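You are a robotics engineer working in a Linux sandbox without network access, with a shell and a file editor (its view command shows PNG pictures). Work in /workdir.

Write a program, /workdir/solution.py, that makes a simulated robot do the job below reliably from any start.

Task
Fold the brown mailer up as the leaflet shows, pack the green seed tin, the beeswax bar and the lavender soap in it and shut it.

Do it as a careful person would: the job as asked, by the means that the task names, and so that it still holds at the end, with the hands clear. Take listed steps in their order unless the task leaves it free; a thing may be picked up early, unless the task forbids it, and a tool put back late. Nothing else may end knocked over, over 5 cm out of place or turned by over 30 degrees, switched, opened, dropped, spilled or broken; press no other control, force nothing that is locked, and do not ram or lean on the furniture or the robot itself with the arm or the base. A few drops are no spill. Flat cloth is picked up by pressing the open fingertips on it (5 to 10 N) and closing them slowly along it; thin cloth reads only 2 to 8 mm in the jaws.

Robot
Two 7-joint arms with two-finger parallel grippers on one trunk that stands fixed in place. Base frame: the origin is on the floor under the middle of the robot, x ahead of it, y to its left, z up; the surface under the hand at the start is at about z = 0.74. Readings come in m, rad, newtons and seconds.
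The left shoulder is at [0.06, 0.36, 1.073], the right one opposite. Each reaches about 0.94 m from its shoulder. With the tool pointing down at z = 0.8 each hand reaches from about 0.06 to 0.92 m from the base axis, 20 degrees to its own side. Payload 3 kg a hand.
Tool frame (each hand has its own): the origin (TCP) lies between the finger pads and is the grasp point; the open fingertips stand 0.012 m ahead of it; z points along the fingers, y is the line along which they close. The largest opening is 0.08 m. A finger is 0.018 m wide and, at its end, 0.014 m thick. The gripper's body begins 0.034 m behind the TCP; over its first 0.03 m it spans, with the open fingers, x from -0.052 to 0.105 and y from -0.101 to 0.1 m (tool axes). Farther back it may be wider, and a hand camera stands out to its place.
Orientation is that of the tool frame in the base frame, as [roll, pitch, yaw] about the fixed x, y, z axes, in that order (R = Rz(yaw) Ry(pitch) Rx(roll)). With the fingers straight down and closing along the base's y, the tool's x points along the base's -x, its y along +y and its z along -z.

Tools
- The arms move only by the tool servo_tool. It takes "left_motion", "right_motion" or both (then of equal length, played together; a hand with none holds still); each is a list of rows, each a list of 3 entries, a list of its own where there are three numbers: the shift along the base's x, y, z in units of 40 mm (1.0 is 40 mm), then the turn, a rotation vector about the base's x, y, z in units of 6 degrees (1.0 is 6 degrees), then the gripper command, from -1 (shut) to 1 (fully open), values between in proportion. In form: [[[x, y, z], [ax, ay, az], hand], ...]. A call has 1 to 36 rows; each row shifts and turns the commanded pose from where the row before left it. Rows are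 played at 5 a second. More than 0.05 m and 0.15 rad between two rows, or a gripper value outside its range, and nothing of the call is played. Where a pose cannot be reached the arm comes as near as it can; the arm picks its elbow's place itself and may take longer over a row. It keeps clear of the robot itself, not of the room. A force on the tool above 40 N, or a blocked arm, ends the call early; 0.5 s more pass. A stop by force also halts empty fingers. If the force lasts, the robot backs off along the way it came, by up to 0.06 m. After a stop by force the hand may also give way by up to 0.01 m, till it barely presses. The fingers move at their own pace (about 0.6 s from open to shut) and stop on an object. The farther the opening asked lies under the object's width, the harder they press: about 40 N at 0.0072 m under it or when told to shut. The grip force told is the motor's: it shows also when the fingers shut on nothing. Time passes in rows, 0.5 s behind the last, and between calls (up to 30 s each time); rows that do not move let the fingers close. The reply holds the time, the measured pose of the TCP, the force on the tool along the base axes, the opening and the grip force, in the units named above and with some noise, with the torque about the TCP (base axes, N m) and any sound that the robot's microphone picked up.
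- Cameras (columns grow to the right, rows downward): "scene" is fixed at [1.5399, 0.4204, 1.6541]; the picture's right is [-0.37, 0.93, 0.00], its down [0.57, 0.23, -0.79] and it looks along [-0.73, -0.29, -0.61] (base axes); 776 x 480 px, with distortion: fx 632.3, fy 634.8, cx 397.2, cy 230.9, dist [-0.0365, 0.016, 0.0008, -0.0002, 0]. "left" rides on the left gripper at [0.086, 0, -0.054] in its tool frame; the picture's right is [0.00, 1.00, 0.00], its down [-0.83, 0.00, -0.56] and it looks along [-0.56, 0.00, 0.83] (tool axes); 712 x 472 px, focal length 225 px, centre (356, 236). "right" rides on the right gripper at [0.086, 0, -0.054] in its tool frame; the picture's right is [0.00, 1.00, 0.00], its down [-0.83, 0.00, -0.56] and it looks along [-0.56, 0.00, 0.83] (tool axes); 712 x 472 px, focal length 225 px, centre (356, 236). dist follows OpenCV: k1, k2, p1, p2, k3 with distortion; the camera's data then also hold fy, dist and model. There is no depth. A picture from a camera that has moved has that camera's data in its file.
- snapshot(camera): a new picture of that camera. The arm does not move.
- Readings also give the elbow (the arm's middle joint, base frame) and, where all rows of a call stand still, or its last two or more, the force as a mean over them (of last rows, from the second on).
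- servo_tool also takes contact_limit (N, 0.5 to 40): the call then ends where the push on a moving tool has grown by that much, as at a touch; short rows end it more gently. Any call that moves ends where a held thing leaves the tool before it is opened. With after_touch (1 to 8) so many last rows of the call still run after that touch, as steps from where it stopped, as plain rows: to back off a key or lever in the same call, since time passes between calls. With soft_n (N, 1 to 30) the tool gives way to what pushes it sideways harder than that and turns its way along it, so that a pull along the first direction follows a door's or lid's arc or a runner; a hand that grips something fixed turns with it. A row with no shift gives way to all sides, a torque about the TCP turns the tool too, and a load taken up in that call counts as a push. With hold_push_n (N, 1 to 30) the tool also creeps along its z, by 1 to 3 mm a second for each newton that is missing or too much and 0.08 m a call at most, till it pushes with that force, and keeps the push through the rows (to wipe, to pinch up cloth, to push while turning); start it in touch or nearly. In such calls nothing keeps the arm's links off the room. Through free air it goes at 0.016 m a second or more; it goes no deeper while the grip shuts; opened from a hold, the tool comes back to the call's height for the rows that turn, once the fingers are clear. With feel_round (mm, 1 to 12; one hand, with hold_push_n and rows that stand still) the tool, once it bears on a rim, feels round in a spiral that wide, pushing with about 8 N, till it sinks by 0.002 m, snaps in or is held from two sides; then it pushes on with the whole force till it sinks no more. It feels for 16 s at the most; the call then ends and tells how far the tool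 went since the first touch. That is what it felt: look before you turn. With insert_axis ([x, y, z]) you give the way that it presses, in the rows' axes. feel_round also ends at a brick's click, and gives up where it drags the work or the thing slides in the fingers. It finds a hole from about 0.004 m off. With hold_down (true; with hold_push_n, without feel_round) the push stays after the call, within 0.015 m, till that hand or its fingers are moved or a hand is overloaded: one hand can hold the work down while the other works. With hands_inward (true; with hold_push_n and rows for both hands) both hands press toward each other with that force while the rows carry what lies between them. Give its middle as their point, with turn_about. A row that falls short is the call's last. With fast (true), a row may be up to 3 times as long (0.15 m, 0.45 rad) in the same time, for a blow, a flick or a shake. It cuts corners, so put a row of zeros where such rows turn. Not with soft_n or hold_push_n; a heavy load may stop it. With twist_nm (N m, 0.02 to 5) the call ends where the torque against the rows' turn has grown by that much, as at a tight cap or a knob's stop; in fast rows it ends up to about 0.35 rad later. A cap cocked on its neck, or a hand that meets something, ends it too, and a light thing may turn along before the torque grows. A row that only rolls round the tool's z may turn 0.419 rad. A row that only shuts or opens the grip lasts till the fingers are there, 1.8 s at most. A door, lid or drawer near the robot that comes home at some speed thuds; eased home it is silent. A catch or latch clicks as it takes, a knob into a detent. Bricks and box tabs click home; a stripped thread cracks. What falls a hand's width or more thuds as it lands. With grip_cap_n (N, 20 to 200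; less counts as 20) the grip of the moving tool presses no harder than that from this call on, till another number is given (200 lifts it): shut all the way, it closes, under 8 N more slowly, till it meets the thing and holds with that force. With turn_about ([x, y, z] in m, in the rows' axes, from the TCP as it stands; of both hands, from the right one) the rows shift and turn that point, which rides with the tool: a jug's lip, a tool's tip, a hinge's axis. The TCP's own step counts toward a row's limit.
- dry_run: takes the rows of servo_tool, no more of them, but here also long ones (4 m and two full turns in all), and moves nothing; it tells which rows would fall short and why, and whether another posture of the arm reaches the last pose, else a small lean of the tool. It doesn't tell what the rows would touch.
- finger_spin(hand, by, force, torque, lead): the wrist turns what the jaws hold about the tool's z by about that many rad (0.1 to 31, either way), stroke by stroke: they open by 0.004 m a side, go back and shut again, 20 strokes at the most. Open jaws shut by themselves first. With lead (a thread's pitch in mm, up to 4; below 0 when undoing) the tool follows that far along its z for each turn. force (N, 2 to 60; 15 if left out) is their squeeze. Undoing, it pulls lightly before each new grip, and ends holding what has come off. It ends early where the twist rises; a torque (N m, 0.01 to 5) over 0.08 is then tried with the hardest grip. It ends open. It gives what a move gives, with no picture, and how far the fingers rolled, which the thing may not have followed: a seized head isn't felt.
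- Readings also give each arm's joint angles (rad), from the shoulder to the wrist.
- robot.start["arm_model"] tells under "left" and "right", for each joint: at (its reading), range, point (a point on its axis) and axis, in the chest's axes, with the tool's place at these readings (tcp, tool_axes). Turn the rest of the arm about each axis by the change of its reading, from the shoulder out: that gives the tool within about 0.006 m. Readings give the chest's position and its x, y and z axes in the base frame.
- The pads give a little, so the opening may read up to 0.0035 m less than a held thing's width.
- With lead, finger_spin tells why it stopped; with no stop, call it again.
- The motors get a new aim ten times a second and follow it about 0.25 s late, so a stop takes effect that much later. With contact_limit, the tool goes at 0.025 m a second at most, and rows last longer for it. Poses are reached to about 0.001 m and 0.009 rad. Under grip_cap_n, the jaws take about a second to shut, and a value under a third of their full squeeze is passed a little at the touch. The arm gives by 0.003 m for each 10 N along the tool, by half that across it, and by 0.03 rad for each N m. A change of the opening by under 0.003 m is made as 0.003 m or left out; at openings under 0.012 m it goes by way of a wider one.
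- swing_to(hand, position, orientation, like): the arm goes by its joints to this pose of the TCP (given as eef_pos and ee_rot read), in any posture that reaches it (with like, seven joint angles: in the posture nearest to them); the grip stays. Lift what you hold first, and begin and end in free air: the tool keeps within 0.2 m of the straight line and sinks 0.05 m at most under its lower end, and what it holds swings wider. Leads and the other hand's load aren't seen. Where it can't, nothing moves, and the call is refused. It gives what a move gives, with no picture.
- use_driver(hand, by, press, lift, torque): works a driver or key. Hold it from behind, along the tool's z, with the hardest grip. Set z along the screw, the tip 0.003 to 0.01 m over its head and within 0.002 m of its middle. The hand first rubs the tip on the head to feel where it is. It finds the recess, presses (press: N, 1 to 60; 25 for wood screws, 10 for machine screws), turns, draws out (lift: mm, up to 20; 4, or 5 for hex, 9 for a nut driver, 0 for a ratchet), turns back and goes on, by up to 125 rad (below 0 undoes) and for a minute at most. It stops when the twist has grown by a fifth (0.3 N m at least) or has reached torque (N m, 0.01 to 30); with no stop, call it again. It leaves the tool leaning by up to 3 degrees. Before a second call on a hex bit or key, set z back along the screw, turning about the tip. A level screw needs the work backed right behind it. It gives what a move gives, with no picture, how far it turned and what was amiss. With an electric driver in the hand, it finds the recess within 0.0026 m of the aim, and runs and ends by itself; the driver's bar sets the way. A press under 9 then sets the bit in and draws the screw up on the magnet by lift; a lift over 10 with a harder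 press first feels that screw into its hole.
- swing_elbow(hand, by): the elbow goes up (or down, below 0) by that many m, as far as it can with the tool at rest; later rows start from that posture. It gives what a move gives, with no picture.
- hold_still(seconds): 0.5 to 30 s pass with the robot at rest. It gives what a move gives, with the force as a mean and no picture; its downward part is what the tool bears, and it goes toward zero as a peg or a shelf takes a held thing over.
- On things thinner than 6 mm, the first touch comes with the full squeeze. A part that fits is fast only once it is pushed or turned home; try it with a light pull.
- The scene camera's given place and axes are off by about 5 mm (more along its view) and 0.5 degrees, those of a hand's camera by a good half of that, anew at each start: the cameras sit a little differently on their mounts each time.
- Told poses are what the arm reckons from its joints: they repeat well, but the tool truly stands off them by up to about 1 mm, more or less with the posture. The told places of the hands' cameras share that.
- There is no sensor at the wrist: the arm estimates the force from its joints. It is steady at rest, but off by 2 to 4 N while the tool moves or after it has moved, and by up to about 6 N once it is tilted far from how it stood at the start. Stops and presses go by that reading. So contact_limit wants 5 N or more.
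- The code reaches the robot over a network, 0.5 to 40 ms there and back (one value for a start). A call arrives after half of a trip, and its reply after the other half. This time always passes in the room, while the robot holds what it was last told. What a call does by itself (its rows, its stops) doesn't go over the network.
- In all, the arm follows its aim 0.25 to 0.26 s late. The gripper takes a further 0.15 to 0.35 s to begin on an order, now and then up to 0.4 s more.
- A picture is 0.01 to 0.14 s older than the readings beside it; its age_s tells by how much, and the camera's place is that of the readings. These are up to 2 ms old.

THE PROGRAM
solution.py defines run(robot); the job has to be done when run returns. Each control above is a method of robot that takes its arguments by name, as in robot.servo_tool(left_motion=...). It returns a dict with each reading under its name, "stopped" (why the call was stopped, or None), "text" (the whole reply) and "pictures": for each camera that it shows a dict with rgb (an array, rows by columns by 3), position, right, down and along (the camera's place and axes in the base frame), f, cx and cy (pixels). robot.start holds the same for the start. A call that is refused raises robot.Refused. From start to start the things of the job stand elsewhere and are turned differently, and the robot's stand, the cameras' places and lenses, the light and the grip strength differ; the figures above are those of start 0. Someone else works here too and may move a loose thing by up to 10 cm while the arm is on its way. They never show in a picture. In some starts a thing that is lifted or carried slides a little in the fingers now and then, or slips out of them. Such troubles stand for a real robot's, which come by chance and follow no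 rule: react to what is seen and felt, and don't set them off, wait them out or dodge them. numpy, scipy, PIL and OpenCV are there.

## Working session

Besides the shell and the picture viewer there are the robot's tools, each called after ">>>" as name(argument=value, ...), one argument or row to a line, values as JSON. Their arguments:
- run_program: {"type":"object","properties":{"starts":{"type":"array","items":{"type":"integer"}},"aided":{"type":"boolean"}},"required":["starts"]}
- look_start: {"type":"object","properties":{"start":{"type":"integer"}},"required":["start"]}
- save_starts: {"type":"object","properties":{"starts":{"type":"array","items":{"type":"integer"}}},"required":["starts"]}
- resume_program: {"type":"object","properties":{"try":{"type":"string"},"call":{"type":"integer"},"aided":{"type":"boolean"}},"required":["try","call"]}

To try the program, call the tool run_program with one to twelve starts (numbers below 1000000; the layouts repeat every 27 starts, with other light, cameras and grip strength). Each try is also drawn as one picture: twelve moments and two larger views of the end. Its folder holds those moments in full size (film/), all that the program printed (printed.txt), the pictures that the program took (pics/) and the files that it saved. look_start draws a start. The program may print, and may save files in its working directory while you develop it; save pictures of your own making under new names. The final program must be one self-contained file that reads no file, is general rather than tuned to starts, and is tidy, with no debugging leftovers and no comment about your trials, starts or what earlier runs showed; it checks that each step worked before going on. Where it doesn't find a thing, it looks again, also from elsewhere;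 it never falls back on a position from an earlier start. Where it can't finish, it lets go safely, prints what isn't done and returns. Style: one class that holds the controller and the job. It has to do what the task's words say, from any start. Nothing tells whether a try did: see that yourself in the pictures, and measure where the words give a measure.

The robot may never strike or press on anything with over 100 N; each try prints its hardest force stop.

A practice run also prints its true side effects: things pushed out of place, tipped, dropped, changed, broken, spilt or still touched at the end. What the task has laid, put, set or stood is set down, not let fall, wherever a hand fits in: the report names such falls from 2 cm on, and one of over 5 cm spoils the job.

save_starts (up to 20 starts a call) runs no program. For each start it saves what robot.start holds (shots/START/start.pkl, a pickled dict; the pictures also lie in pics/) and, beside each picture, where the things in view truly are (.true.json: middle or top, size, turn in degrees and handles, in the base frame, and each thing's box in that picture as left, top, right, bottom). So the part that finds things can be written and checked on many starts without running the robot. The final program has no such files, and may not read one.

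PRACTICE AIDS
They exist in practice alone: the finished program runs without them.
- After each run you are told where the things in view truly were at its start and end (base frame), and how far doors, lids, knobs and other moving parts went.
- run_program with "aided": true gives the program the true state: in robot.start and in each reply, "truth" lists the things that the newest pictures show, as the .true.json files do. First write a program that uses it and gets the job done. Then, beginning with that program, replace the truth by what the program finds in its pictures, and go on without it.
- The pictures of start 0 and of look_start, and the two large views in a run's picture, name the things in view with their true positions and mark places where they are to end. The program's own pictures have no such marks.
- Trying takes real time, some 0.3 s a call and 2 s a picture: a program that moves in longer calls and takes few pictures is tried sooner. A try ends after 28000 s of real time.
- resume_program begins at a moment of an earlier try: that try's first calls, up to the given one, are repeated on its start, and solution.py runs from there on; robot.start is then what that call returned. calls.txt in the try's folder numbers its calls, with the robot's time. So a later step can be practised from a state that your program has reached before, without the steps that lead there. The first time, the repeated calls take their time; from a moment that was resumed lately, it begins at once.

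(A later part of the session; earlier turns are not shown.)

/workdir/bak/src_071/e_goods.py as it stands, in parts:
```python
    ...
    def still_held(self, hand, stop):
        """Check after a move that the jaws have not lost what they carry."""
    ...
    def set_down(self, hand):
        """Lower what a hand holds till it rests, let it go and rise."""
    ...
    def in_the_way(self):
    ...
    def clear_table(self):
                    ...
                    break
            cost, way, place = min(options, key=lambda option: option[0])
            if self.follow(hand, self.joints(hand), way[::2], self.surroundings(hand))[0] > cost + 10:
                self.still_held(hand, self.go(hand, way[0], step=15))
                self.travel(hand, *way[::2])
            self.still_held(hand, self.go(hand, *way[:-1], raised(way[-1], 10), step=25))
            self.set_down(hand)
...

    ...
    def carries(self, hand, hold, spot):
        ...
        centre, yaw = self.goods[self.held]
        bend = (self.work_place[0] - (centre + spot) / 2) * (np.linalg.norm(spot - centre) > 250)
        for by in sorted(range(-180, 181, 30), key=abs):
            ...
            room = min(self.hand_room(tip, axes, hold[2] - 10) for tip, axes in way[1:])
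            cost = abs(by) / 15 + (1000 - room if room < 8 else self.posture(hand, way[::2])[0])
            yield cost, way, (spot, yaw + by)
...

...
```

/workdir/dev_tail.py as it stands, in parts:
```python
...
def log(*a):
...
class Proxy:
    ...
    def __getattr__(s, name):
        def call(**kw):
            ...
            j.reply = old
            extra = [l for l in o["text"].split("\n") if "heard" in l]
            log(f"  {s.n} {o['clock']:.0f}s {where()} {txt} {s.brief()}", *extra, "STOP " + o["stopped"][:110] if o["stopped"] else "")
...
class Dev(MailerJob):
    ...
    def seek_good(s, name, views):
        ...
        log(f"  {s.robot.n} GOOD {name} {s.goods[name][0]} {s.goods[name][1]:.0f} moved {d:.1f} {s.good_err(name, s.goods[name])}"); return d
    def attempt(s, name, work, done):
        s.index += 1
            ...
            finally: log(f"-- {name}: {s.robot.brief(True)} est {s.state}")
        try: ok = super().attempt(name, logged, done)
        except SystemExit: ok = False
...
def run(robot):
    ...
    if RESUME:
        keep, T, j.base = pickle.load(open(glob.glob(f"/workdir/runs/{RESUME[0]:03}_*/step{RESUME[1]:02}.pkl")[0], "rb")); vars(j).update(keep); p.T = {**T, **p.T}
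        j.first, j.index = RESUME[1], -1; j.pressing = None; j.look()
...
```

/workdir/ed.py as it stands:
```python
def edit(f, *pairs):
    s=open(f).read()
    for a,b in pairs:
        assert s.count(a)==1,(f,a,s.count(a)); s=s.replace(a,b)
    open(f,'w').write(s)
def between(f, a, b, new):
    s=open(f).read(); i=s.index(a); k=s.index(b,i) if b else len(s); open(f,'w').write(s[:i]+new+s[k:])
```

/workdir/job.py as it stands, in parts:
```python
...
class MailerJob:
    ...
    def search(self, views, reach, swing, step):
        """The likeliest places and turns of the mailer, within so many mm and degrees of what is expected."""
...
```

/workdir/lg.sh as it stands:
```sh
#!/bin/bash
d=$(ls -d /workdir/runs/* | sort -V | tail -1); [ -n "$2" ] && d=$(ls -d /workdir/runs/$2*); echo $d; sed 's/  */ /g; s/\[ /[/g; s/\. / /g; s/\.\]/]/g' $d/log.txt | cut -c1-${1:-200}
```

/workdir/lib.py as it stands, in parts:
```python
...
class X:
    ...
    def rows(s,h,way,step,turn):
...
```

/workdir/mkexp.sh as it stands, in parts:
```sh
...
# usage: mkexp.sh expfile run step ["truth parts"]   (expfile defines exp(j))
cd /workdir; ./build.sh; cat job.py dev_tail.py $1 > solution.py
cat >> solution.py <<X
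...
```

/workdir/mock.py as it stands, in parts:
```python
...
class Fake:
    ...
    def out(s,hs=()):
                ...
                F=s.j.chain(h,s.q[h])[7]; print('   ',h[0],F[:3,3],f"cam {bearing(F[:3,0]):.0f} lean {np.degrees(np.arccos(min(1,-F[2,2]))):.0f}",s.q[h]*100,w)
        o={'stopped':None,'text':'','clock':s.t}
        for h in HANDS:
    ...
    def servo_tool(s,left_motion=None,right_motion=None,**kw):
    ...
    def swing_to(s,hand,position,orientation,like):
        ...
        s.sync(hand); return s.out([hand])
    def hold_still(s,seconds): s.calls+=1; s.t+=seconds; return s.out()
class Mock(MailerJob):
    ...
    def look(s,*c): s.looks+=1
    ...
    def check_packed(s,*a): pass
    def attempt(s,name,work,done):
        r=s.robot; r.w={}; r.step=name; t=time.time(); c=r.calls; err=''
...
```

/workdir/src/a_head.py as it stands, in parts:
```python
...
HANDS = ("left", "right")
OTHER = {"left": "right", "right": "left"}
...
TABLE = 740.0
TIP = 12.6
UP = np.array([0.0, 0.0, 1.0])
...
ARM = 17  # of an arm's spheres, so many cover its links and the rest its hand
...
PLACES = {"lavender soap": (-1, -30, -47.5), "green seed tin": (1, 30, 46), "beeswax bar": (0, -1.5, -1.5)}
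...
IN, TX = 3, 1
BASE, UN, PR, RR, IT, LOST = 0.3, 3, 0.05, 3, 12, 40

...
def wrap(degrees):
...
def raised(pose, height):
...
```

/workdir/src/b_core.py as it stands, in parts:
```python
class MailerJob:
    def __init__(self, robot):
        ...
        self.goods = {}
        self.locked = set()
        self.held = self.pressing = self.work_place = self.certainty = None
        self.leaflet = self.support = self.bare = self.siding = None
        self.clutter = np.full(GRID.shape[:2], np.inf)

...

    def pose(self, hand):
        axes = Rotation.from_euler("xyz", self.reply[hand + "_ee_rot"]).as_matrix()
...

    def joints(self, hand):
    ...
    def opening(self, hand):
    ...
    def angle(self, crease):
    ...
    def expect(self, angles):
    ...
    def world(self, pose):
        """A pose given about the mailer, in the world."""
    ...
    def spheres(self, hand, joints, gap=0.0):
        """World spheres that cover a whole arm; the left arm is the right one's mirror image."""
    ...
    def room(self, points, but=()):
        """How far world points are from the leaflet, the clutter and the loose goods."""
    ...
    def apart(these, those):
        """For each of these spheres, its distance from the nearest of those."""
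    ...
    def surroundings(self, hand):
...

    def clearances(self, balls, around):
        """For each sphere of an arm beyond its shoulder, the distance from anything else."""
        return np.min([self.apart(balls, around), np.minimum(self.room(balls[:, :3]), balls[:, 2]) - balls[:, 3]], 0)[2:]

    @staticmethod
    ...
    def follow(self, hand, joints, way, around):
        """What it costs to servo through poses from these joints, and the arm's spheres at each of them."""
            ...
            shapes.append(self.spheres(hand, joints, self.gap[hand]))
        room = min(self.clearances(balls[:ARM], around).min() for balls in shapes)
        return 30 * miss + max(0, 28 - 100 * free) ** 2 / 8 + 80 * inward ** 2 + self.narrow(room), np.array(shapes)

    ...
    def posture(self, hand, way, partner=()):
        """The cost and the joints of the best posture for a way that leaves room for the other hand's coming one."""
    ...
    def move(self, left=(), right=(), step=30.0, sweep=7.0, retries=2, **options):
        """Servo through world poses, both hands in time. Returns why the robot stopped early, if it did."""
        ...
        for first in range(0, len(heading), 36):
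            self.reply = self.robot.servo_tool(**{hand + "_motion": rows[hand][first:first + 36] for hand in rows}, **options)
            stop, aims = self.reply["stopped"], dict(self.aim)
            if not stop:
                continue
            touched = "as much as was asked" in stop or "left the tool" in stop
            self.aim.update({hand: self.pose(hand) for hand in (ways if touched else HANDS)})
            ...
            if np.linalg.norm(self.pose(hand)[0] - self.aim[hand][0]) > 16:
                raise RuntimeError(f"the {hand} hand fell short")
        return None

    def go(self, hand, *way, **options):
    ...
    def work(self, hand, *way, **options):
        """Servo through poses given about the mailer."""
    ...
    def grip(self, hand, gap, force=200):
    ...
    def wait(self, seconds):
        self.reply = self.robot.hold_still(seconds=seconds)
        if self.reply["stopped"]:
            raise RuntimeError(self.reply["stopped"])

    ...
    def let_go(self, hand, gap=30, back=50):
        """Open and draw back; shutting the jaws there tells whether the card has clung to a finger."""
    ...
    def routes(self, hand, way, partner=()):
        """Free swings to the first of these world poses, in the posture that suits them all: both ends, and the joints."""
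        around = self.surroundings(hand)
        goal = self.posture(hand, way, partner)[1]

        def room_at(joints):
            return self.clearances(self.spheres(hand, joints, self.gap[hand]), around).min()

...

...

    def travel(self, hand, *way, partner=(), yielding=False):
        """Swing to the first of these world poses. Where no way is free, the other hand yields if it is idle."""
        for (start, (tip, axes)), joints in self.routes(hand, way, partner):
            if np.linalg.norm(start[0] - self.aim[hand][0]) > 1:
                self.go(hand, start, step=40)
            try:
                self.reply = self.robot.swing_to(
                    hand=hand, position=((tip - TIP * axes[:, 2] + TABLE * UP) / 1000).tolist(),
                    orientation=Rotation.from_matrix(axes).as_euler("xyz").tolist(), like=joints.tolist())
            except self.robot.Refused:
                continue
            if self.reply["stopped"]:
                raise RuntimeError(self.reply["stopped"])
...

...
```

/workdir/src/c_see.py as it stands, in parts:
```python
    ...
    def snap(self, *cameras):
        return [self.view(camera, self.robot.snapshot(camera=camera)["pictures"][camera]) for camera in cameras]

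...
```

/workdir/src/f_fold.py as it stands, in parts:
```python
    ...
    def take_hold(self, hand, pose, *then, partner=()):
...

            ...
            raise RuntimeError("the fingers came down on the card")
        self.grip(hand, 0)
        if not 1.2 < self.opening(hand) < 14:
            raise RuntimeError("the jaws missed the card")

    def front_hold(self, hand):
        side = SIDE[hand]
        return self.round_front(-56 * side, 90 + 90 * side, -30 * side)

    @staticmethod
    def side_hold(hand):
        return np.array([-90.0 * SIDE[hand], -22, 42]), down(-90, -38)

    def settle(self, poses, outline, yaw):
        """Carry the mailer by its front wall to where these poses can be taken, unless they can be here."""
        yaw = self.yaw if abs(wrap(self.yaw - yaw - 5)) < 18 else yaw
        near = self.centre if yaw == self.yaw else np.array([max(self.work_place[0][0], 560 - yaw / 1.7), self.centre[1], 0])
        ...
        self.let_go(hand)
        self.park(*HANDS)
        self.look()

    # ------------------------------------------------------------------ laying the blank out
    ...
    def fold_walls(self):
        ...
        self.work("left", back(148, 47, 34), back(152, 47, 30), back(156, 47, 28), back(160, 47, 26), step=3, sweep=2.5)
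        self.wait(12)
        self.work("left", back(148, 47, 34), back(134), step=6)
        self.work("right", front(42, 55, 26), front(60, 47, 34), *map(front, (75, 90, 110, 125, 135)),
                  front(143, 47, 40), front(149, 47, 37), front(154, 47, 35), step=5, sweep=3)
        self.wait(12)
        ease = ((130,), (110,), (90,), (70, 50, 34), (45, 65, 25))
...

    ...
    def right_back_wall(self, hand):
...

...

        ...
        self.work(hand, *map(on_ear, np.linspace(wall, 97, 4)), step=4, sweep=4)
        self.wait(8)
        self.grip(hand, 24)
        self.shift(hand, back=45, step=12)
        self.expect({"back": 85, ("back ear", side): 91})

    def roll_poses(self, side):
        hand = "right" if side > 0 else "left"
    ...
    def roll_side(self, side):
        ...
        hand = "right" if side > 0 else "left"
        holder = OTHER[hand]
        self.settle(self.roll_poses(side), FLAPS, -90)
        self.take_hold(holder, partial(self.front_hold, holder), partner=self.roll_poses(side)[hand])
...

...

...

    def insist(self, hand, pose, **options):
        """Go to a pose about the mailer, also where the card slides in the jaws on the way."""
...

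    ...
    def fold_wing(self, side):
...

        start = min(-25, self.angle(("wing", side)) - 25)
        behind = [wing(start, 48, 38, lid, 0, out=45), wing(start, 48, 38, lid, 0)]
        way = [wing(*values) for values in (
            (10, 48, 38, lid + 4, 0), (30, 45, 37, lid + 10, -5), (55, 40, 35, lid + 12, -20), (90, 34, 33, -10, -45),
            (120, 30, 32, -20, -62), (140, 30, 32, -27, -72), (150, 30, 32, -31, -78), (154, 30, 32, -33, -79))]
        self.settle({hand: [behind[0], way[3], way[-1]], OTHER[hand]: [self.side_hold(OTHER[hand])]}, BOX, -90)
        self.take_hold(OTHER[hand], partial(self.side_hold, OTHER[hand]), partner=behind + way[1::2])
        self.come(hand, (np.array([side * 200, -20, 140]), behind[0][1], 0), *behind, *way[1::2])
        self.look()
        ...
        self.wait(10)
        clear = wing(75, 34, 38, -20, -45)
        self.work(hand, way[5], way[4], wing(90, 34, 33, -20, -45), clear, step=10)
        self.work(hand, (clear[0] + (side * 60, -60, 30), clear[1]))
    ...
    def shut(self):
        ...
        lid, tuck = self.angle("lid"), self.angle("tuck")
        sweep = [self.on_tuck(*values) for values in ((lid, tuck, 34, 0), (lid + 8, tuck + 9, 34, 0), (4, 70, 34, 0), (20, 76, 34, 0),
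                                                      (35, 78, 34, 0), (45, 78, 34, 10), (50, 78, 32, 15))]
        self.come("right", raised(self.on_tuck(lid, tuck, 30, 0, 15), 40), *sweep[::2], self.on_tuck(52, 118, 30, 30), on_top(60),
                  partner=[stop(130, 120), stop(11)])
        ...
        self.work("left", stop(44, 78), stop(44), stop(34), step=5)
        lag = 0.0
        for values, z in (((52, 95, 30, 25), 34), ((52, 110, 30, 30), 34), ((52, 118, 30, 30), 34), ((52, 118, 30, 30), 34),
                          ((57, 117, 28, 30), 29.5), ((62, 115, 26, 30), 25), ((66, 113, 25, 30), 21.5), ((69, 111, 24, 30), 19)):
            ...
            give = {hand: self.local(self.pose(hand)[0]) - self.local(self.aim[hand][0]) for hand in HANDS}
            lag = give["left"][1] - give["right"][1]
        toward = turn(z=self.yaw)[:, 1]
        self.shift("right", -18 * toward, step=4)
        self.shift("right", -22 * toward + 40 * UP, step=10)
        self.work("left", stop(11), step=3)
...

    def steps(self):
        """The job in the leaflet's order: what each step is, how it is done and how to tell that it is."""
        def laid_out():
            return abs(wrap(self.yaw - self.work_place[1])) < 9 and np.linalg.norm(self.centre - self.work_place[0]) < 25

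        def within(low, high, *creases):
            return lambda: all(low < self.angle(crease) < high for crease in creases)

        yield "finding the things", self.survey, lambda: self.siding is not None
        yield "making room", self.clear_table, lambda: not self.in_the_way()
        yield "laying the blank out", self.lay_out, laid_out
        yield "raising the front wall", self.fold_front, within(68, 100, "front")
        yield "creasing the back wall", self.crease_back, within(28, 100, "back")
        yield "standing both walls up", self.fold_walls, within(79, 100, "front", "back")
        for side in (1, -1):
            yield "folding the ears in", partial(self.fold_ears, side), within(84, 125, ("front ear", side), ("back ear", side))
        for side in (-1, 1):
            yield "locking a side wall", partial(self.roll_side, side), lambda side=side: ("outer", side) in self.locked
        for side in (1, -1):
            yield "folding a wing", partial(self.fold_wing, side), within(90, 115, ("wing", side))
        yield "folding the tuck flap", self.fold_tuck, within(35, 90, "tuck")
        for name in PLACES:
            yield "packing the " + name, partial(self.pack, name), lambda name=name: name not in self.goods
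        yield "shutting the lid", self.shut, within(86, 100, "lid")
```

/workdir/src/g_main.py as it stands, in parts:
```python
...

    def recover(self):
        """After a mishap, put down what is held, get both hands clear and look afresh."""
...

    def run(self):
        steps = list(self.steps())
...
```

```bash
cd /workdir && for s in 14 24; do ./lg.sh 250 071_start$s | awk '/== step 16/,/FAILED/' | grep "shut\|TROUBLE\|--" | grep -v "travel\|take_hold\|settle" | cut -c1-250 | head -34; echo; done; ./lg.sh 250 071_start6 | awk '/== step 10/,/FAILED/' | grep "fold_wing\|TROUBLE\|--" | grep -v "travel\|take_hold\|settle\|let_go" | cut -c1-250 | head -30
```

```text
== step 16 shutting the lid at call 633
 653 1190s shut:1596 r [0.2 95.4 178.6] e[0.2 -0.5 0.1] F[-3.1 0.7 1.6] g0.0 
 654 1196s shut:1597 r [1 -57.1 105.3] e[1 -0.4 0.6] F[-2.7 1.5 2.7] g0.0 bw=91 lid=60 tf=50 y=31 
 658 LOOK look:873<shut:1600 1s [183, 183] moved [1.3 -7.9 0.1] lid=59 tf=50 ERR [0.8 -0.4 -0.2] rwt=12 riw=-11 lwt=14 liw=-13
 659 1200s shut:1601 l [0.3 77.9 90.3] e[0.3 -0.1 0.3] F[-0 1.2 0.1] g0.0 
 660 1204s shut:1602 l [-0.2 64.6 34.5] e[-0.2 0.1 0.5] F[0.7 2.4 0.7] g0.0 
 661 1205s shut:1606 l [-0.2 64.9 34.5] e[-0.2 0.4 0.5] F[-0.2 5.2 -1 ] g0.0 | r [1 -51.1 95.6] e[1 -1.1 0.9] F[0.5 -2.1 1.6] g0.0 lid=64 
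 662 1206s shut:1606 l [0.7 68.3 34.6] e[0.7 3.8 0.6] F[1.5 8.8 0.6] g0.0 | r [2.4 -46.8 92 ] e[2.4 -5.4 1.9] F[-2.2 -10.9 7.5] g0.0 bw=90 lid=68 tf=53 
 663 1207s shut:1606 l [1.6 73.2 34.3] e[1.6 8.7 0.3] F[1.2 20.2 2.5] g0.0 | r [3.4 -40.5 93.4] e[3.4 -10.9 4.6] F[-4.6 -23.7 12.4] g0.0 lid=70 tf=60 
 664 1208s shut:1606 l [2.1 77.8 34 ] e[2.1 13.3 0 ] F[0.3 33.7 1.5] g0.0 | r [5 -34.2 95 ] e[5 -15 6.2] F[-3.9 -32.8 17.9] g0.0 lid=72 tf=76 
TROUBLE RuntimeError('the right hand fell short') move:409<shut:1606
-- shutting the lid: fw=89 bw=89 lid=72 tf=76 rfe=90 rbe=89 row=90 rwt=78 riw=101 rlw=91 lfe=90 lbe=90 low=90 lwt=76 liw=103 llw=91 x=562 y=32 est [562.4 31.4 -0.1 90 92 59 49.8 90 90 89.9 90 90 90.1 90 90 90 90 90 89.3]
 670 1214s shut:1596 r [-0.1 -73.9 118.7] e[-0.1 -0.6 -0.6] F[-2 0.7 2.4] g0.0 
 671 1218s shut:1597 r [0.9 -36.1 120.6] e[0.9 20.6 15.8] F[-2.7 -10.6 4.5] g0.0 tf=83 
 672 1218s shut:1597 r [1.1 -37.8 115.2] e[1.1 18.9 10.5] F[-2.3 -7.4 7.5] g0.0 lid=51 tf=88 
TROUBLE RuntimeError('the right hand fell short') move:409<go:413<work:417<shut:1597
-- shutting the lid: fw=89 bw=89 lid=51 tf=88 rfe=90 rbe=89 row=90 rwt=78 riw=101 rlw=91 lfe=90 lbe=90 low=90 lwt=76 liw=103 llw=91 x=562 y=32 est [562.4 31.4 -0.1 90 92 59 49.8 90 90 89.9 90 90 90.1 90 90 90 90 90 89.3]
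-- shutting the lid: fw=89 bw=90 lid=49 tf=51 rfe=90 rbe=89 row=90 rwt=78 riw=101 rlw=91 lfe=90 lbe=90 low=90 lwt=76 liw=103 llw=91 x=562 y=32 est [562.4 31.4 -0.1 90 92 59 49.8 90 90 89.9 90 90 90.1 90 90 90 90 90 89.3]
-- shutting the lid: fw=89 bw=90 lid=49 tf=51 rfe=90 rbe=89 row=90 rwt=78 riw=101 rlw=91 lfe=90 lbe=90 low=90 lwt=76 liw=103 llw=91 x=562 y=32 est [562.4 31.4 -0.1 90 92 59 49.8 90 90 89.9 90 90 90.1 90 90 90 90 90 89.3]
== FAILED shutting the lid tries 4 real 129s

== step 16 shutting the lid at call 519
 538 947s shut:1596 r [-0.4 102 185.2] e[-0.4 -0.5 0.9] F[1.4 -1.2 0.8] g0.0 
 539 953s shut:1597 r [0.7 -57.2 105.3] e[0.7 -0.5 0.6] F[2 -1.5 2.2] g0.0 bw=91 lid=55 tf=60 
 543 LOOK look:873<shut:1600 2s [202, 202] moved [1.1 0.5 -0.3] lid=55 tf=60 ERR [-0.7 -0.1 -0.2] 
 544 958s shut:1601 l [0.3 78.7 89.6] e[0.3 0.7 -0.4] F[0.1 -3.2 2.6] g0.0 
 545 961s shut:1602 l [0.4 65.2 33.9] e[0.4 0.7 -0.1] F[2.8 -1.4 3 ] g0.0 
 546 962s shut:1606 l [0.2 66.1 34 ] e[0.2 1.6 0 ] F[2.3 0.1 1.3] g0.0 | r [0.6 -51.5 95.6] e[0.6 -1.5 1 ] F[1.6 -5.3 2.6] g0.0 lid=58 tf=75 y=107 
 547 964s shut:1606 l [0.4 66.8 34.1] e[0.4 2.3 0.1] F[1.2 1.8 1.3] g0.0 | r [0.2 -41.3 91.4] e[0.2 -1.6 1.3] F[1.9 -5.5 1.4] g0.0 lid=51 tf=106 x=562 
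 548 965s shut:1606 l [0.9 66.1 34.7] e[0.9 1.6 0.7] F[1.2 1.9 2.9] g0.0 | r [0.4 -37.4 88.3] e[0.4 -2.5 -0.5] F[2.2 -5.8 0.6] g0.0 tf=116 
 549 965s shut:1606 l [0.9 66.1 34.7] e[0.9 1.6 0.7] F[1.4 2 2.7] g0.0 | r [0.4 -37.3 88.2] e[0.4 -2.5 -0.6] F[2.1 -5.8 0.6] g0.0 lid=49 
 550 966s shut:1606 l [0.7 66.1 31.2] e[0.7 1.6 1.7] F[1.1 2.2 4 ] g0.0 | r [0 -39.3 83.2] e[0 -1.7 -0.2] F[2.4 -5.7 0 ] g0.0 lid=52 
 551 967s shut:1606 l [1.6 65.7 27.3] e[1.6 1.2 2.3] F[0.5 4 6.2] g0.0 | r [-0.2 -42.9 77.3] e[-0.2 -1.4 -0.5] F[1.8 -5.4 0.4] g0.0 lid=55 tf=114 
 552 968s shut:1606 l [1.6 65.7 23.8] e[1.6 1.2 2.3] F[1.5 3 4.6] g0.0 | r [0.2 -46.1 72.3] e[0.2 -1.6 -0.2] F[2.8 -4 0.6] g0.0 lid=59 tf=110 
 553 969s shut:1606 l [1.6 65.7 21.4] e[1.6 1.2 2.4] F[2.9 0.6 5 ] g0.0 | r [0.3 -47.5 68.9] e[0.3 -1.7 0.2] F[2.2 -4.2 0.4] g0.0 lid=61 
 554 970s shut:1610 r [-0.1 -63.8 69.3] e[-0.1 -0 0.6] F[2.3 -1.6 -0.3] g0.0 tf=105 y=105 
 555 972s shut:1611 r [0.6 -85.8 108.5] e[0.6 0 -0.2] F[1.5 -2.6 -1.7] g0.0 
 556 973s shut:1612 l [1.2 64.5 13.9] e[1.2 -0 2.9] F[0.8 -0.1 6.2] g0.0 lid=70 tf=103 
 557 974s shut:1613 r [0.5 -37 109.7] e[0.5 -0 -0.3] F[2.4 -2.4 -1.6] g0.0 
 558 975s shut:1614 r [1 -38.6 86.4] e[1 -1.6 1.4] F[0.7 -5 3.2] g0.0 lid=75 tf=101 
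 559 978s shut:1615 r [1.2 -38.2 61 ] e[1.2 -1.2 1 ] F[3.1 -2.9 0.5] g0.0 lid=91 tf=88 
 560 980s shut:1616 l [0.3 85.9 100.3] e[0.3 0.9 0.3] F[-0.2 -1.6 -0.2] g0.0 y=107 
 561 985s wait:428<shut:1617 l [0.2 85.6 99.9] e[0.2 0.6 -0.1] F[-0.2 -2.5 0 ] g0.0 | r [1 -36.9 60.1] e[1 0.1 0.1] F[1.7 -2.6 0.5] g0.0 
 562 987s shut:1618 r [0.7 -36.9 75 ] e[0.7 0.1 -0 ] F[2.3 -2.3 -1.4] g0.0 
 563 988s shut:1619 r [0.6 -36.9 119.9] e[0.6 0.1 -0.1] F[1.9 -2.1 -2.4] g0.0 
 568 LOOK look:873<shut:1622 1s [305] moved [0.6 4.4 -0.4] lid=91 ERR [-1 -0.4 -0.1] tf=4
-- shutting the lid: fw=89 bw=90 lid=92 tf=88 rfe=89 rbe=89 row=90 rwt=89 riw=90 rlw=93 lfe=89 lbe=89 low=90 lwt=88 liw=91 llw=93 x=562 y=107 est [560.6 106.8 -0.9 91.5 92 90.9 92 90 90 89.9 90 90 93.6 90 90 90 90 90 91.6]
== ok shutting the lid tries 1 real 129s

 512 LOOK look:873<fold_wing:1553 1s [208, 208, 145] moved [0.4 -0.5 0.4] ERR [-0.7 -0.2 0.3] tf=-16
 513 937s fold_wing:1554 r [160.9 103.7 92.8] e[0.6 -0.2 -0.3] F[1.7 -1 -0.3] g0.0 
 514 943s fold_wing:1555 r [66 52.3 88.5] e[0.8 -0.6 0 ] F[3.4 -0.8 -0.3] g0.0 lid=-32 rlw=151 x=617 yaw=-91 
 515 954s wait:428<fold_wing:1556 l [-90.7 -20.7 41.9] e[-0 1.1 -0.1] F[-2.5 -0.8 -0.4] g9.5 | r [65.8 52.6 88.7] e[0.7 -0.2 0.1] F[3.4 -0.7 -0.6] g0.0 
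 516 956s fold_wing:1558 r [107 35.3 98.4] e[0.3 -0.1 0 ] F[1.6 0.3 -0.3] g0.0 rlw=90 
 517 957s fold_wing:1559 r [167.3 -24.6 128.6] e[0.5 -0 0.2] F[2.6 -0.4 -0.2] g0.0 
 527 LOOK look:873<fold_wing:1563 2s [318, 50] moved [-0.1 0.1 0.2] rlw=90 lid=-28 ERR [-1.5 -0.1 0.3] tf=-5
-- folding a wing: fw=90 bw=89 lid=-30 rfe=89 rbe=89 row=90 rwt=91 riw=88 rlw=90 lfe=90 lbe=90 low=90 lwt=90 liw=90 x=616 y=95 yaw=-92 est [614.7 94.9 -91.6 89.7 88.3 -27.7 -5.3 90 90 90 90 90 89.6 90 90 90 90 90 -0.9]
 540 LOOK look:873<fold_wing:1553 1s [238, 140] moved [0.4 -0.7 0.1] ERR [-0.6 -0.1 0.3] 
 541 996s fold_wing:1554 r [160.6 103.6 93.8] e[0.4 -0.1 0.5] F[2.2 0.2 0.1] g0.0 
 542 1002s fold_wing:1555 r [64.5 52.1 88.6] e[-0.6 -0.8 0.1] F[2.2 -2.4 -0.7] g0.0 lid=-44 rlw=131 x=618 
 543 1013s wait:428<fold_wing:1556 l [-90.6 -21.5 41.9] e[0.2 0.6 -0.1] F[-0.7 2.3 0.3] g9.5 | r [64.6 52.4 88.6] e[-0.6 -0.5 0.1] F[1.6 -2.6 -0.5] g0.0 yaw=-90 
 544 1015s fold_wing:1558 r [106.3 35.4 98.6] e[-0.5 0 0.3] F[1.5 -0.7 -1.1] g0.0 rlw=90 
 545 1016s fold_wing:1559 r [166.6 -24.3 128.6] e[-0.2 0.3 0.3] F[1.7 -0.6 -1 ] g0.0 
 555 LOOK look:873<fold_wing:1563 3s [325, 317] moved [-0.5 0.9 0.4] rlw=90 lid=-29 ERR [-1.5 0.2 0.1] 
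-- folding a wing: fw=89 bw=89 lid=-30 rfe=89 rbe=89 row=90 rwt=91 riw=88 rlw=90 lfe=89 lbe=89 low=90 lwt=89 liw=91 x=617 y=95 yaw=-91 est [615.3 95.4 -91 89.2 88.8 -29.4 -2.1 90 90 90 90 90 89.9 90 90 90 90 90 -1.4]
 568 LOOK look:873<fold_wing:1553 1s [244, 140] moved [0.8 -0.5 0.5] ERR [-0.3 -0.1 0.4] 
 569 1055s fold_wing:1554 r [161.9 103.9 91.8] e[1.2 -0.7 0 ] F[1 -1.3 -0.2] g0.0 
 570 1061s fold_wing:1555 r [65.1 52.5 89 ] e[0 -0.4 0.5] F[1.8 -2.9 0.6] g0.0 lid=-44 rlw=131 x=619 
 571 1072s wait:428<fold_wing:1556 l [-90.4 -22.7 43.1] e[0.3 -0.7 1.1] F[-0.4 2.2 1.6] g9.5 | r [65.3 52.6 89.1] e[0.2 -0.3 0.6] F[1.8 -2.9 0.5] g0.0 
 572 1074s fold_wing:1558 r [107 35.3 98.4] e[0.3 -0.1 0.1] F[2.1 -0.3 -1.5] g0.0 rlw=90 
 573 1075s fold_wing:1559 r [167.4 -24.6 128 ] e[0.6 -0 -0.3] F[2 -1.1 -0.3] g0.0 
 583 LOOK look:873<fold_wing:1563 1s [331, 324] moved [-0.3 0.7 0.4] rlw=90 lid=-30 ERR [-1.1 -0 0.2] 
-- folding a wing: fw=89 bw=89 lid=-30 rfe=89 rbe=89 row=90 rwt=91 riw=88 rlw=90 lfe=89 lbe=89 low=90 lwt=88 liw=92 x=618 y=96 yaw=-90 est [616.5 95.6 -90 89.3 88.9 -29.7 -1.6 90 90 90 90 90 89.6 90 90 90 90 90 -1.4]
 596 LOOK look:873<fold_wing:1553 1s [242, 242, 76] moved [1 0.2 0.3] ERR [-0.4 -0.1 0.2] 
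 597 1116s fold_wing:1554 r [160.7 104.1 91.9] e[-0.1 -0.6 0.4] F[2 -0.9 0.1] g0.0 
 598 1122s fold_wing:1555 r [65 52.6 88.4] e[-0.2 -0.3 -0.1] F[2.5 -1.5 -0.8] g0.0 lid=-44 rlw=132 liw=93 x=620 
 599 1133s wait:428<fold_wing:1556 l [-90.2 -22.4 43.7] e[-0.2 0.2 1.7] F[-1.7 1.8 0.6] g9.5 | r [65.2 52.3 88.6] e[0.1 -0.6 0.1] F[2.6 -1.5 -0.9] g0.0 
 600 1135s fold_wing:1558 r [106.9 35.5 98.2] e[0.1 0 -0.1] F[1.5 -0 0.2] g0.0 rlw=90 
 601 1136s fold_wing:1559 r [167.2 -24.4 128 ] e[0.4 0.2 -0.4] F[1.3 -1.4 -1.3] g0.0 
```

```bash
cd /workdir && python3 - <<'E'
from ed import *
# ---- core
edit('src/a_head.py',
("        self.locked = set()\n","        self.locked = set()\n        self.clicks = 0\n"),
("BASE, UN, PR, RR, IT, LOST = 0.3, 3, 0.05, 3, 12, 40","BASE, UN, PR, RR, IT, LOST = 0.3, 3, 0.05, 3, 12, 52"))
edit('src/b_core.py',
('''    def pose(self, hand):''','''    def heed(self, reply):
        """Count the clicks that the robot has heard, and keep the readings of a reply that has any."""
        self.clicks += bool(re.search("heard:.*click", reply["text"]))
        if "left_eef_pos" in reply:
            self.reply = reply
        return reply

    def pose(self, hand):'''),
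('''        """For each sphere of an arm beyond its shoulder, the distance from anything else."""
        return np.min([self.apart(balls, around), np.minimum(self.room(balls[:, :3]), balls[:, 2]) - balls[:, 3]], 0)[2:]
''','''        """How far an arm, beyond its shoulder, is from anything else, and its forearm from folding onto it."""
        others = np.minimum(self.apart(balls, around), np.minimum(self.room(balls[:, :3]), balls[:, 2]) - balls[:, 3])
        return min(others[2:].min(), 2 * (self.apart(balls[10:15], balls[:3]).min() - 48))
'''),
("def clearances(","def clearance("),
("room = min(self.clearances(balls[:ARM], around).min() for balls in shapes)","room = min(self.clearance(balls[:ARM], around) for balls in shapes)"),
("return self.clearances(self.spheres(hand, joints, self.gap[hand]), around).min()","return self.clearance(self.spheres(hand, joints, self.gap[hand]), around)"),
('''            self.reply = self.robot.servo_tool(**{hand + "_motion": rows[hand][first:first + 36] for hand in rows}, **options)
            stop, aims = self.reply["stopped"], dict(self.aim)
            if not stop:
                continue
''','''            self.heed(self.robot.servo_tool(**{hand + "_motion": rows[hand][first:first + 36] for hand in rows}, **options))
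            stop, aims = self.reply["stopped"], dict(self.aim)
            if not stop and "out of reach" in self.reply["text"]:
                self.aim.update({hand: self.pose(hand) for hand in ways})
                if max(np.linalg.norm(self.aim[hand][0] - aims[hand][0]) for hand in ways) > 6:
                    raise ValueError("a pose is out of reach")
                break
            if not stop:
                continue
'''),
('''raise RuntimeError(f"the {hand} hand fell short")''','''raise RuntimeError(f"the {hand} hand is held back")'''),
('''        self.reply = self.robot.hold_still(seconds=seconds)
        if self.reply["stopped"]:''','''        if self.heed(self.robot.hold_still(seconds=seconds))["stopped"]:'''),
('''            if np.linalg.norm(start[0] - self.aim[hand][0]) > 1:
                self.go(hand, start, step=40)
            try:
                self.reply = self.robot.swing_to(
                    hand=hand, position=((tip - TIP * axes[:, 2] + TABLE * UP) / 1000).tolist(),
                    orientation=Rotation.from_matrix(axes).as_euler("xyz").tolist(), like=joints.tolist())
            except self.robot.Refused:
                continue
''','''            try:
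                if np.linalg.norm(start[0] - self.aim[hand][0]) > 1:
                    self.go(hand, start, step=40)
                self.heed(self.robot.swing_to(hand=hand, position=((tip - TIP * axes[:, 2] + TABLE * UP) / 1000).tolist(),
                                              orientation=Rotation.from_matrix(axes).as_euler("xyz").tolist(), like=joints.tolist()))
            except (ValueError, self.robot.Refused):
                continue
'''))
edit('src/c_see.py',('self.robot.snapshot(camera=camera)["pictures"]','self.heed(self.robot.snapshot(camera=camera))["pictures"]'))
# ---- goods
edit('src/e_goods.py',
('''            if self.follow(hand, self.joints(hand), way[::2], self.surroundings(hand))[0] > cost + 10:
                self.still_held(hand, self.go(hand, way[0], step=15))
                self.travel(hand, *way[::2])
''',''),
("            cost, way, place = min(options","            _, way, place = min(options"),
("        bend = (self.work_place[0]","        around = self.surroundings(hand)\n        bend = (self.work_place[0]"),
("self.posture(hand, way[::2])[0])","self.follow(hand, self.joints(hand), way, around)[0])"))
# ---- folds
edit('src/f_fold.py',
('''        self.wait(12)
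        self.work("left", back(148, 47, 34), back(134), step=6)
        self.work("right", front(42, 55, 26), front(60, 47, 34), *map(front, (75, 90, 110, 125, 135)),
                  front(143, 47, 40), front(149, 47, 37), front(154, 47, 35), step=5, sweep=3)
''','''        self.wait(8)
        self.work("right", front(42, 55, 26), front(60, 47, 34), *map(front, (75, 90, 105, 120)), step=5, sweep=3)
        self.move([self.world(back(*values)) for values in ((152, 47, 32), (144, 47, 38), (136,))],
                  [self.world(front(*values)) for values in ((128,), (136,), (143, 47, 40))], step=5, sweep=3)
        self.work("right", front(149, 47, 37), front(153, 47, 35), step=5, sweep=3)
'''),
('''        holder = OTHER[hand]
        self.settle(self.roll_poses(side)''','''        holder, clicks = OTHER[hand], self.clicks
        self.settle(self.roll_poses(side)'''))
between('src/f_fold.py','        self.grip(hand, 0)\n        self.work(hand, (np.array([side * 88, 0, 70])','    def insist','''        self.grip(hand, 0)
        square = {(part, side): 90 for part in ("outer", "top", "inner", "front ear", "back ear")}
        self.expect({**square, "front": 89, "back": 89})
        self.let_go(holder)
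        self.work(hand, (np.array([side * 88, 0, 68]), upright), step=10)
        for z in (53, 49.5, 46.5):
            self.work(hand, (np.array([side * 88, 0, z]), upright), step=1.5)
            if self.clicks > clicks:
                self.locked.update(square)
                break
        self.work(hand, (np.array([side * 88, 0, 62]), upright), (np.array([side * 88, 0, 100]), upright), step=12)
        self.park(*HANDS)
        self.look(("outer", side))

''')
between('src/f_fold.py','        start = min(-25, self.angle(("wing", side)) - 25)','        self.settle({hand: [behind[0]','''        start = min(-25, self.angle(("wing", side)) - 25)
        behind = [wing(start, 48, 38, lid, 0, out=45), wing(start, 48, 38, lid, 0)]
        # A flat wing draws the lid forward at first; one that has been bent before only pushes it back.
        drawn = (4, 10, 12, 12, 2, -5, -9, -11) if self.angle(("wing", side)) < 45 else (0, 0, 0, 0, -6, -12, -17, -20)
        way = [wing(angle, height, radius, lid + by, swivel) for by, (angle, height, radius, swivel) in zip(drawn, (
            (10, 48, 38, 0), (30, 45, 37, -5), (55, 40, 35, -20), (90, 34, 33, -45),
            (120, 30, 32, -62), (140, 30, 32, -72), (150, 30, 32, -78), (155, 30, 32, -79)))]
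''')
edit('src/f_fold.py',
("clear = wing(75, 34, 38, -20, -45)","clear = wing(75, 34, 38, lid + 2, -45)"),
("wing(90, 34, 33, -20, -45), clear","wing(90, 34, 33, lid + 2, -45), clear"),
('''        sweep = [self.on_tuck(*values) for values in ((lid, tuck, 34, 0), (lid + 8, tuck + 9, 34, 0), (4, 70, 34, 0), (20, 76, 34, 0),
                                                      (35, 78, 34, 0), (45, 78, 34, 10), (50, 78, 32, 15))]
''','''        sweep = [self.on_tuck(lid, tuck, 34, 0), self.on_tuck(lid + 8, tuck + 9, 34, 0)]
        sweep += [self.on_tuck(*values) for values in ((4, 70, 34, 0), (20, 76, 34, 0), (35, 78, 34, 0), (45, 78, 34, 10)) if values[0] > lid + 12]
        sweep += [self.on_tuck(50, 78, 32, 15)]
'''),
('''        lag = 0.0
''','''        self.work("right", self.on_tuck(48, 50, 26, 10, 6), self.on_tuck(48, 50, 34, 5, 6), self.on_tuck(50, 62, 34, 5), sweep[-1], step=5)
        lag = 0.0
'''),
("        sweep += [self.on_tuck(50, 78, 32, 15)]\n","        sweep += [self.on_tuck(50, 78, 32, 15)]\n"),
('''            lag = give["left"][1] - give["right"][1]
''','''            lag = give["left"][1] - give["right"][1]
            if lag > 14:
                raise RuntimeError("the tuck flap does not give")
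'''),
("self.on_tuck(50, 62, 34, 5), sweep[-1], step=5)","self.on_tuck(50, 62, 34, 5),\n                  self.on_tuck(50, 78, 32, 15), step=5)"),
('''        self.park(*HANDS)
        self.look("lid")
''','''        self.park(*HANDS)
        self.look("lid", "tuck")
'''))
between('src/f_fold.py','    def steps(self):',None,'''    def steps(self):
        """The job in the leaflet's order: what each step is, how it is done, how to tell that it is, and the creases it works."""
        def laid_out():
            return abs(wrap(self.yaw - self.work_place[1])) < 9 and np.linalg.norm(self.centre - self.work_place[0]) < 25

        def within(low, high, *creases):
            return lambda: all(low < self.angle(crease) < high for crease in creases)

        yield "finding the things", self.survey, lambda: self.siding is not None, ()
        yield "making room", self.clear_table, lambda: not self.in_the_way(), ()
        yield "laying the blank out", self.lay_out, laid_out, ()
        yield "raising the front wall", self.fold_front, within(68, 100, "front"), ("front",)
        yield "creasing the back wall", self.crease_back, within(28, 100, "back"), ("front", "back")
        yield "standing both walls up", self.fold_walls, within(79, 100, "front", "back"), ("front", "back", "lid")
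        for side in (1, -1):
            ears = ("back ear", side), ("front ear", side)
            yield "folding the ears in", partial(self.fold_ears, side), within(84, 125, *ears), ("back", *ears)
        for side in (-1, 1):
            flap = ("outer", side), ("top", side), ("inner", side)
            yield "locking a side wall", partial(self.roll_side, side), partial(self.locked.issuperset, flap), ("back", *flap)
        for side in (1, -1):
            yield "folding a wing", partial(self.fold_wing, side), within(86, 115, ("wing", side)), ("lid", ("wing", side))
        yield "folding the tuck flap", self.fold_tuck, within(35, 90, "tuck"), ("lid", "tuck")
        for name in PLACES:
            yield "packing the " + name, partial(self.pack, name), lambda name=name: name not in self.goods, ()
        yield "shutting the lid", self.shut, lambda: self.angle("lid") > 86 and self.angle("tuck") > 72, ("lid", "tuck")
''')
between('src/g_main.py','    def recover','    def run(self)','''    def recover(self, creases):
        """After a mishap, put down what is held, get both hands clear and look afresh."""
        if self.reply["stopped"]:
            self.aim = {hand: self.pose(hand) for hand in HANDS}
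        self.pressing = None
        self.move(*[[self.pose(hand)] for hand in HANDS], step=4)
        low = sorted((hand for hand in HANDS if self.aim[hand][0][2] < 200), key=lambda hand: -self.aim[hand][0][2])
        for hand in low:
            with contextlib.suppress(ValueError):
                if self.held and self.opening(hand) > 25 and self.gap[hand] == 0:
                    self.set_down(hand)
                else:
                    self.let_go(hand, max(self.gap[hand], self.opening(hand) + 16 * (self.opening(hand) > 1)), 80)
        if self.siding is None:
            return
        with contextlib.suppress(ValueError):
            self.move(**{hand: [raised(self.aim[hand], 130 * (hand in low))] for hand in HANDS})
        self.park(*HANDS)
        self.look(*creases)
        if self.held:
            self.goods[self.held], self.held = self.seek_good(self.held, self.snap("scene", *HANDS)), None

    def attempt(self, name, work, done, creases):
        """Do a step until it is seen to be done; whatever goes wrong, get clear before the next try."""
        for _ in range(4):
            for action in [work] + [partial(self.recover, creases)] * 3:
                try:
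                    action()
                    break
                except Exception as trouble:
                    print(f"{name}: {trouble}")
            if done():
                return True
        return False

''')
# ---- harness
edit('dev_tail.py',("def attempt(s, name, work, done):","def attempt(s, name, work, done, creases):"),("super().attempt(name, logged, done)","super().attempt(name, logged, done, creases)"),
('if "heard" in l]','if "heard" in l or "out of reach" in l]'),
('glob.glob(f"/workdir/runs/{RESUME[0]:03}_*/step{RESUME[1]:02}.pkl")[0]','f"/workdir/runs/{RESUME[0]}/step{RESUME[1]:02}.pkl"'),
('    def attempt(s, name','''    def recover(s, creases):
        try: super().recover(creases)
        except Exception as e: log("TROUBLE in recover", repr(e)[:200], "<".join(f"{f.name}:{f.lineno}" for f in traceback.extract_tb(e.__traceback__)[:0:-1])); raise
    def attempt(s, name'''))
edit('mock.py',("def attempt(s,name,work,done):","def attempt(s,name,work,done,creases):"),
("    def hold_still(s,seconds)","    def hold_still(s,seconds)"),
("        o={'stopped':None,'text':'','clock':s.t}","        o={'stopped':None,'text':'heard: click','clock':s.t}"))
E
./build.sh; grep -n "snapshot" -A3 runs/072_start6/printed.txt | head; time ./mall.sh
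```

```text
 2 folding a wing         [613.  75. -90.] c22 1s joint=4[l6 travel:494<park:524<fold_wing:1569]
 5 packing the beeswax ba [613.  68. -90.] c15 0s joint=0[r7 travel:496<pick:974<put_in:1072<pack:1062]
11 laying the blank out   [571. 137.   0.] c25 3s arms=0[Lbox-Rbulge travel:496<push_round:1305<lay_out:1265]
21 folding a wing         [613.  -0. -90.] c31 1s joint=0[r5 fold_wing:1562]
25 shutting the lid       [524. 137.  -0.] c38 2s room=-2[shut:1617]
26 laying the blank out   [556.  91.   0.] c27 2s joint=0[l7 travel:494<park:524<lay_out:1256]Traceback (most recent call last):
  File "<stdin>", line 3, in <module>
  File "/workdir/ed.py", line 4, in edit
    assert s.count(a)==1,(f,a,s.count(a)); s=s.replace(a,b)
           ^^^^^^^^^^^^^
AssertionError: ('src/a_head.py', '        self.locked = set()\n', 0)

real	3m47.280s
user	7m9.100s
sys	0m0.620s
```

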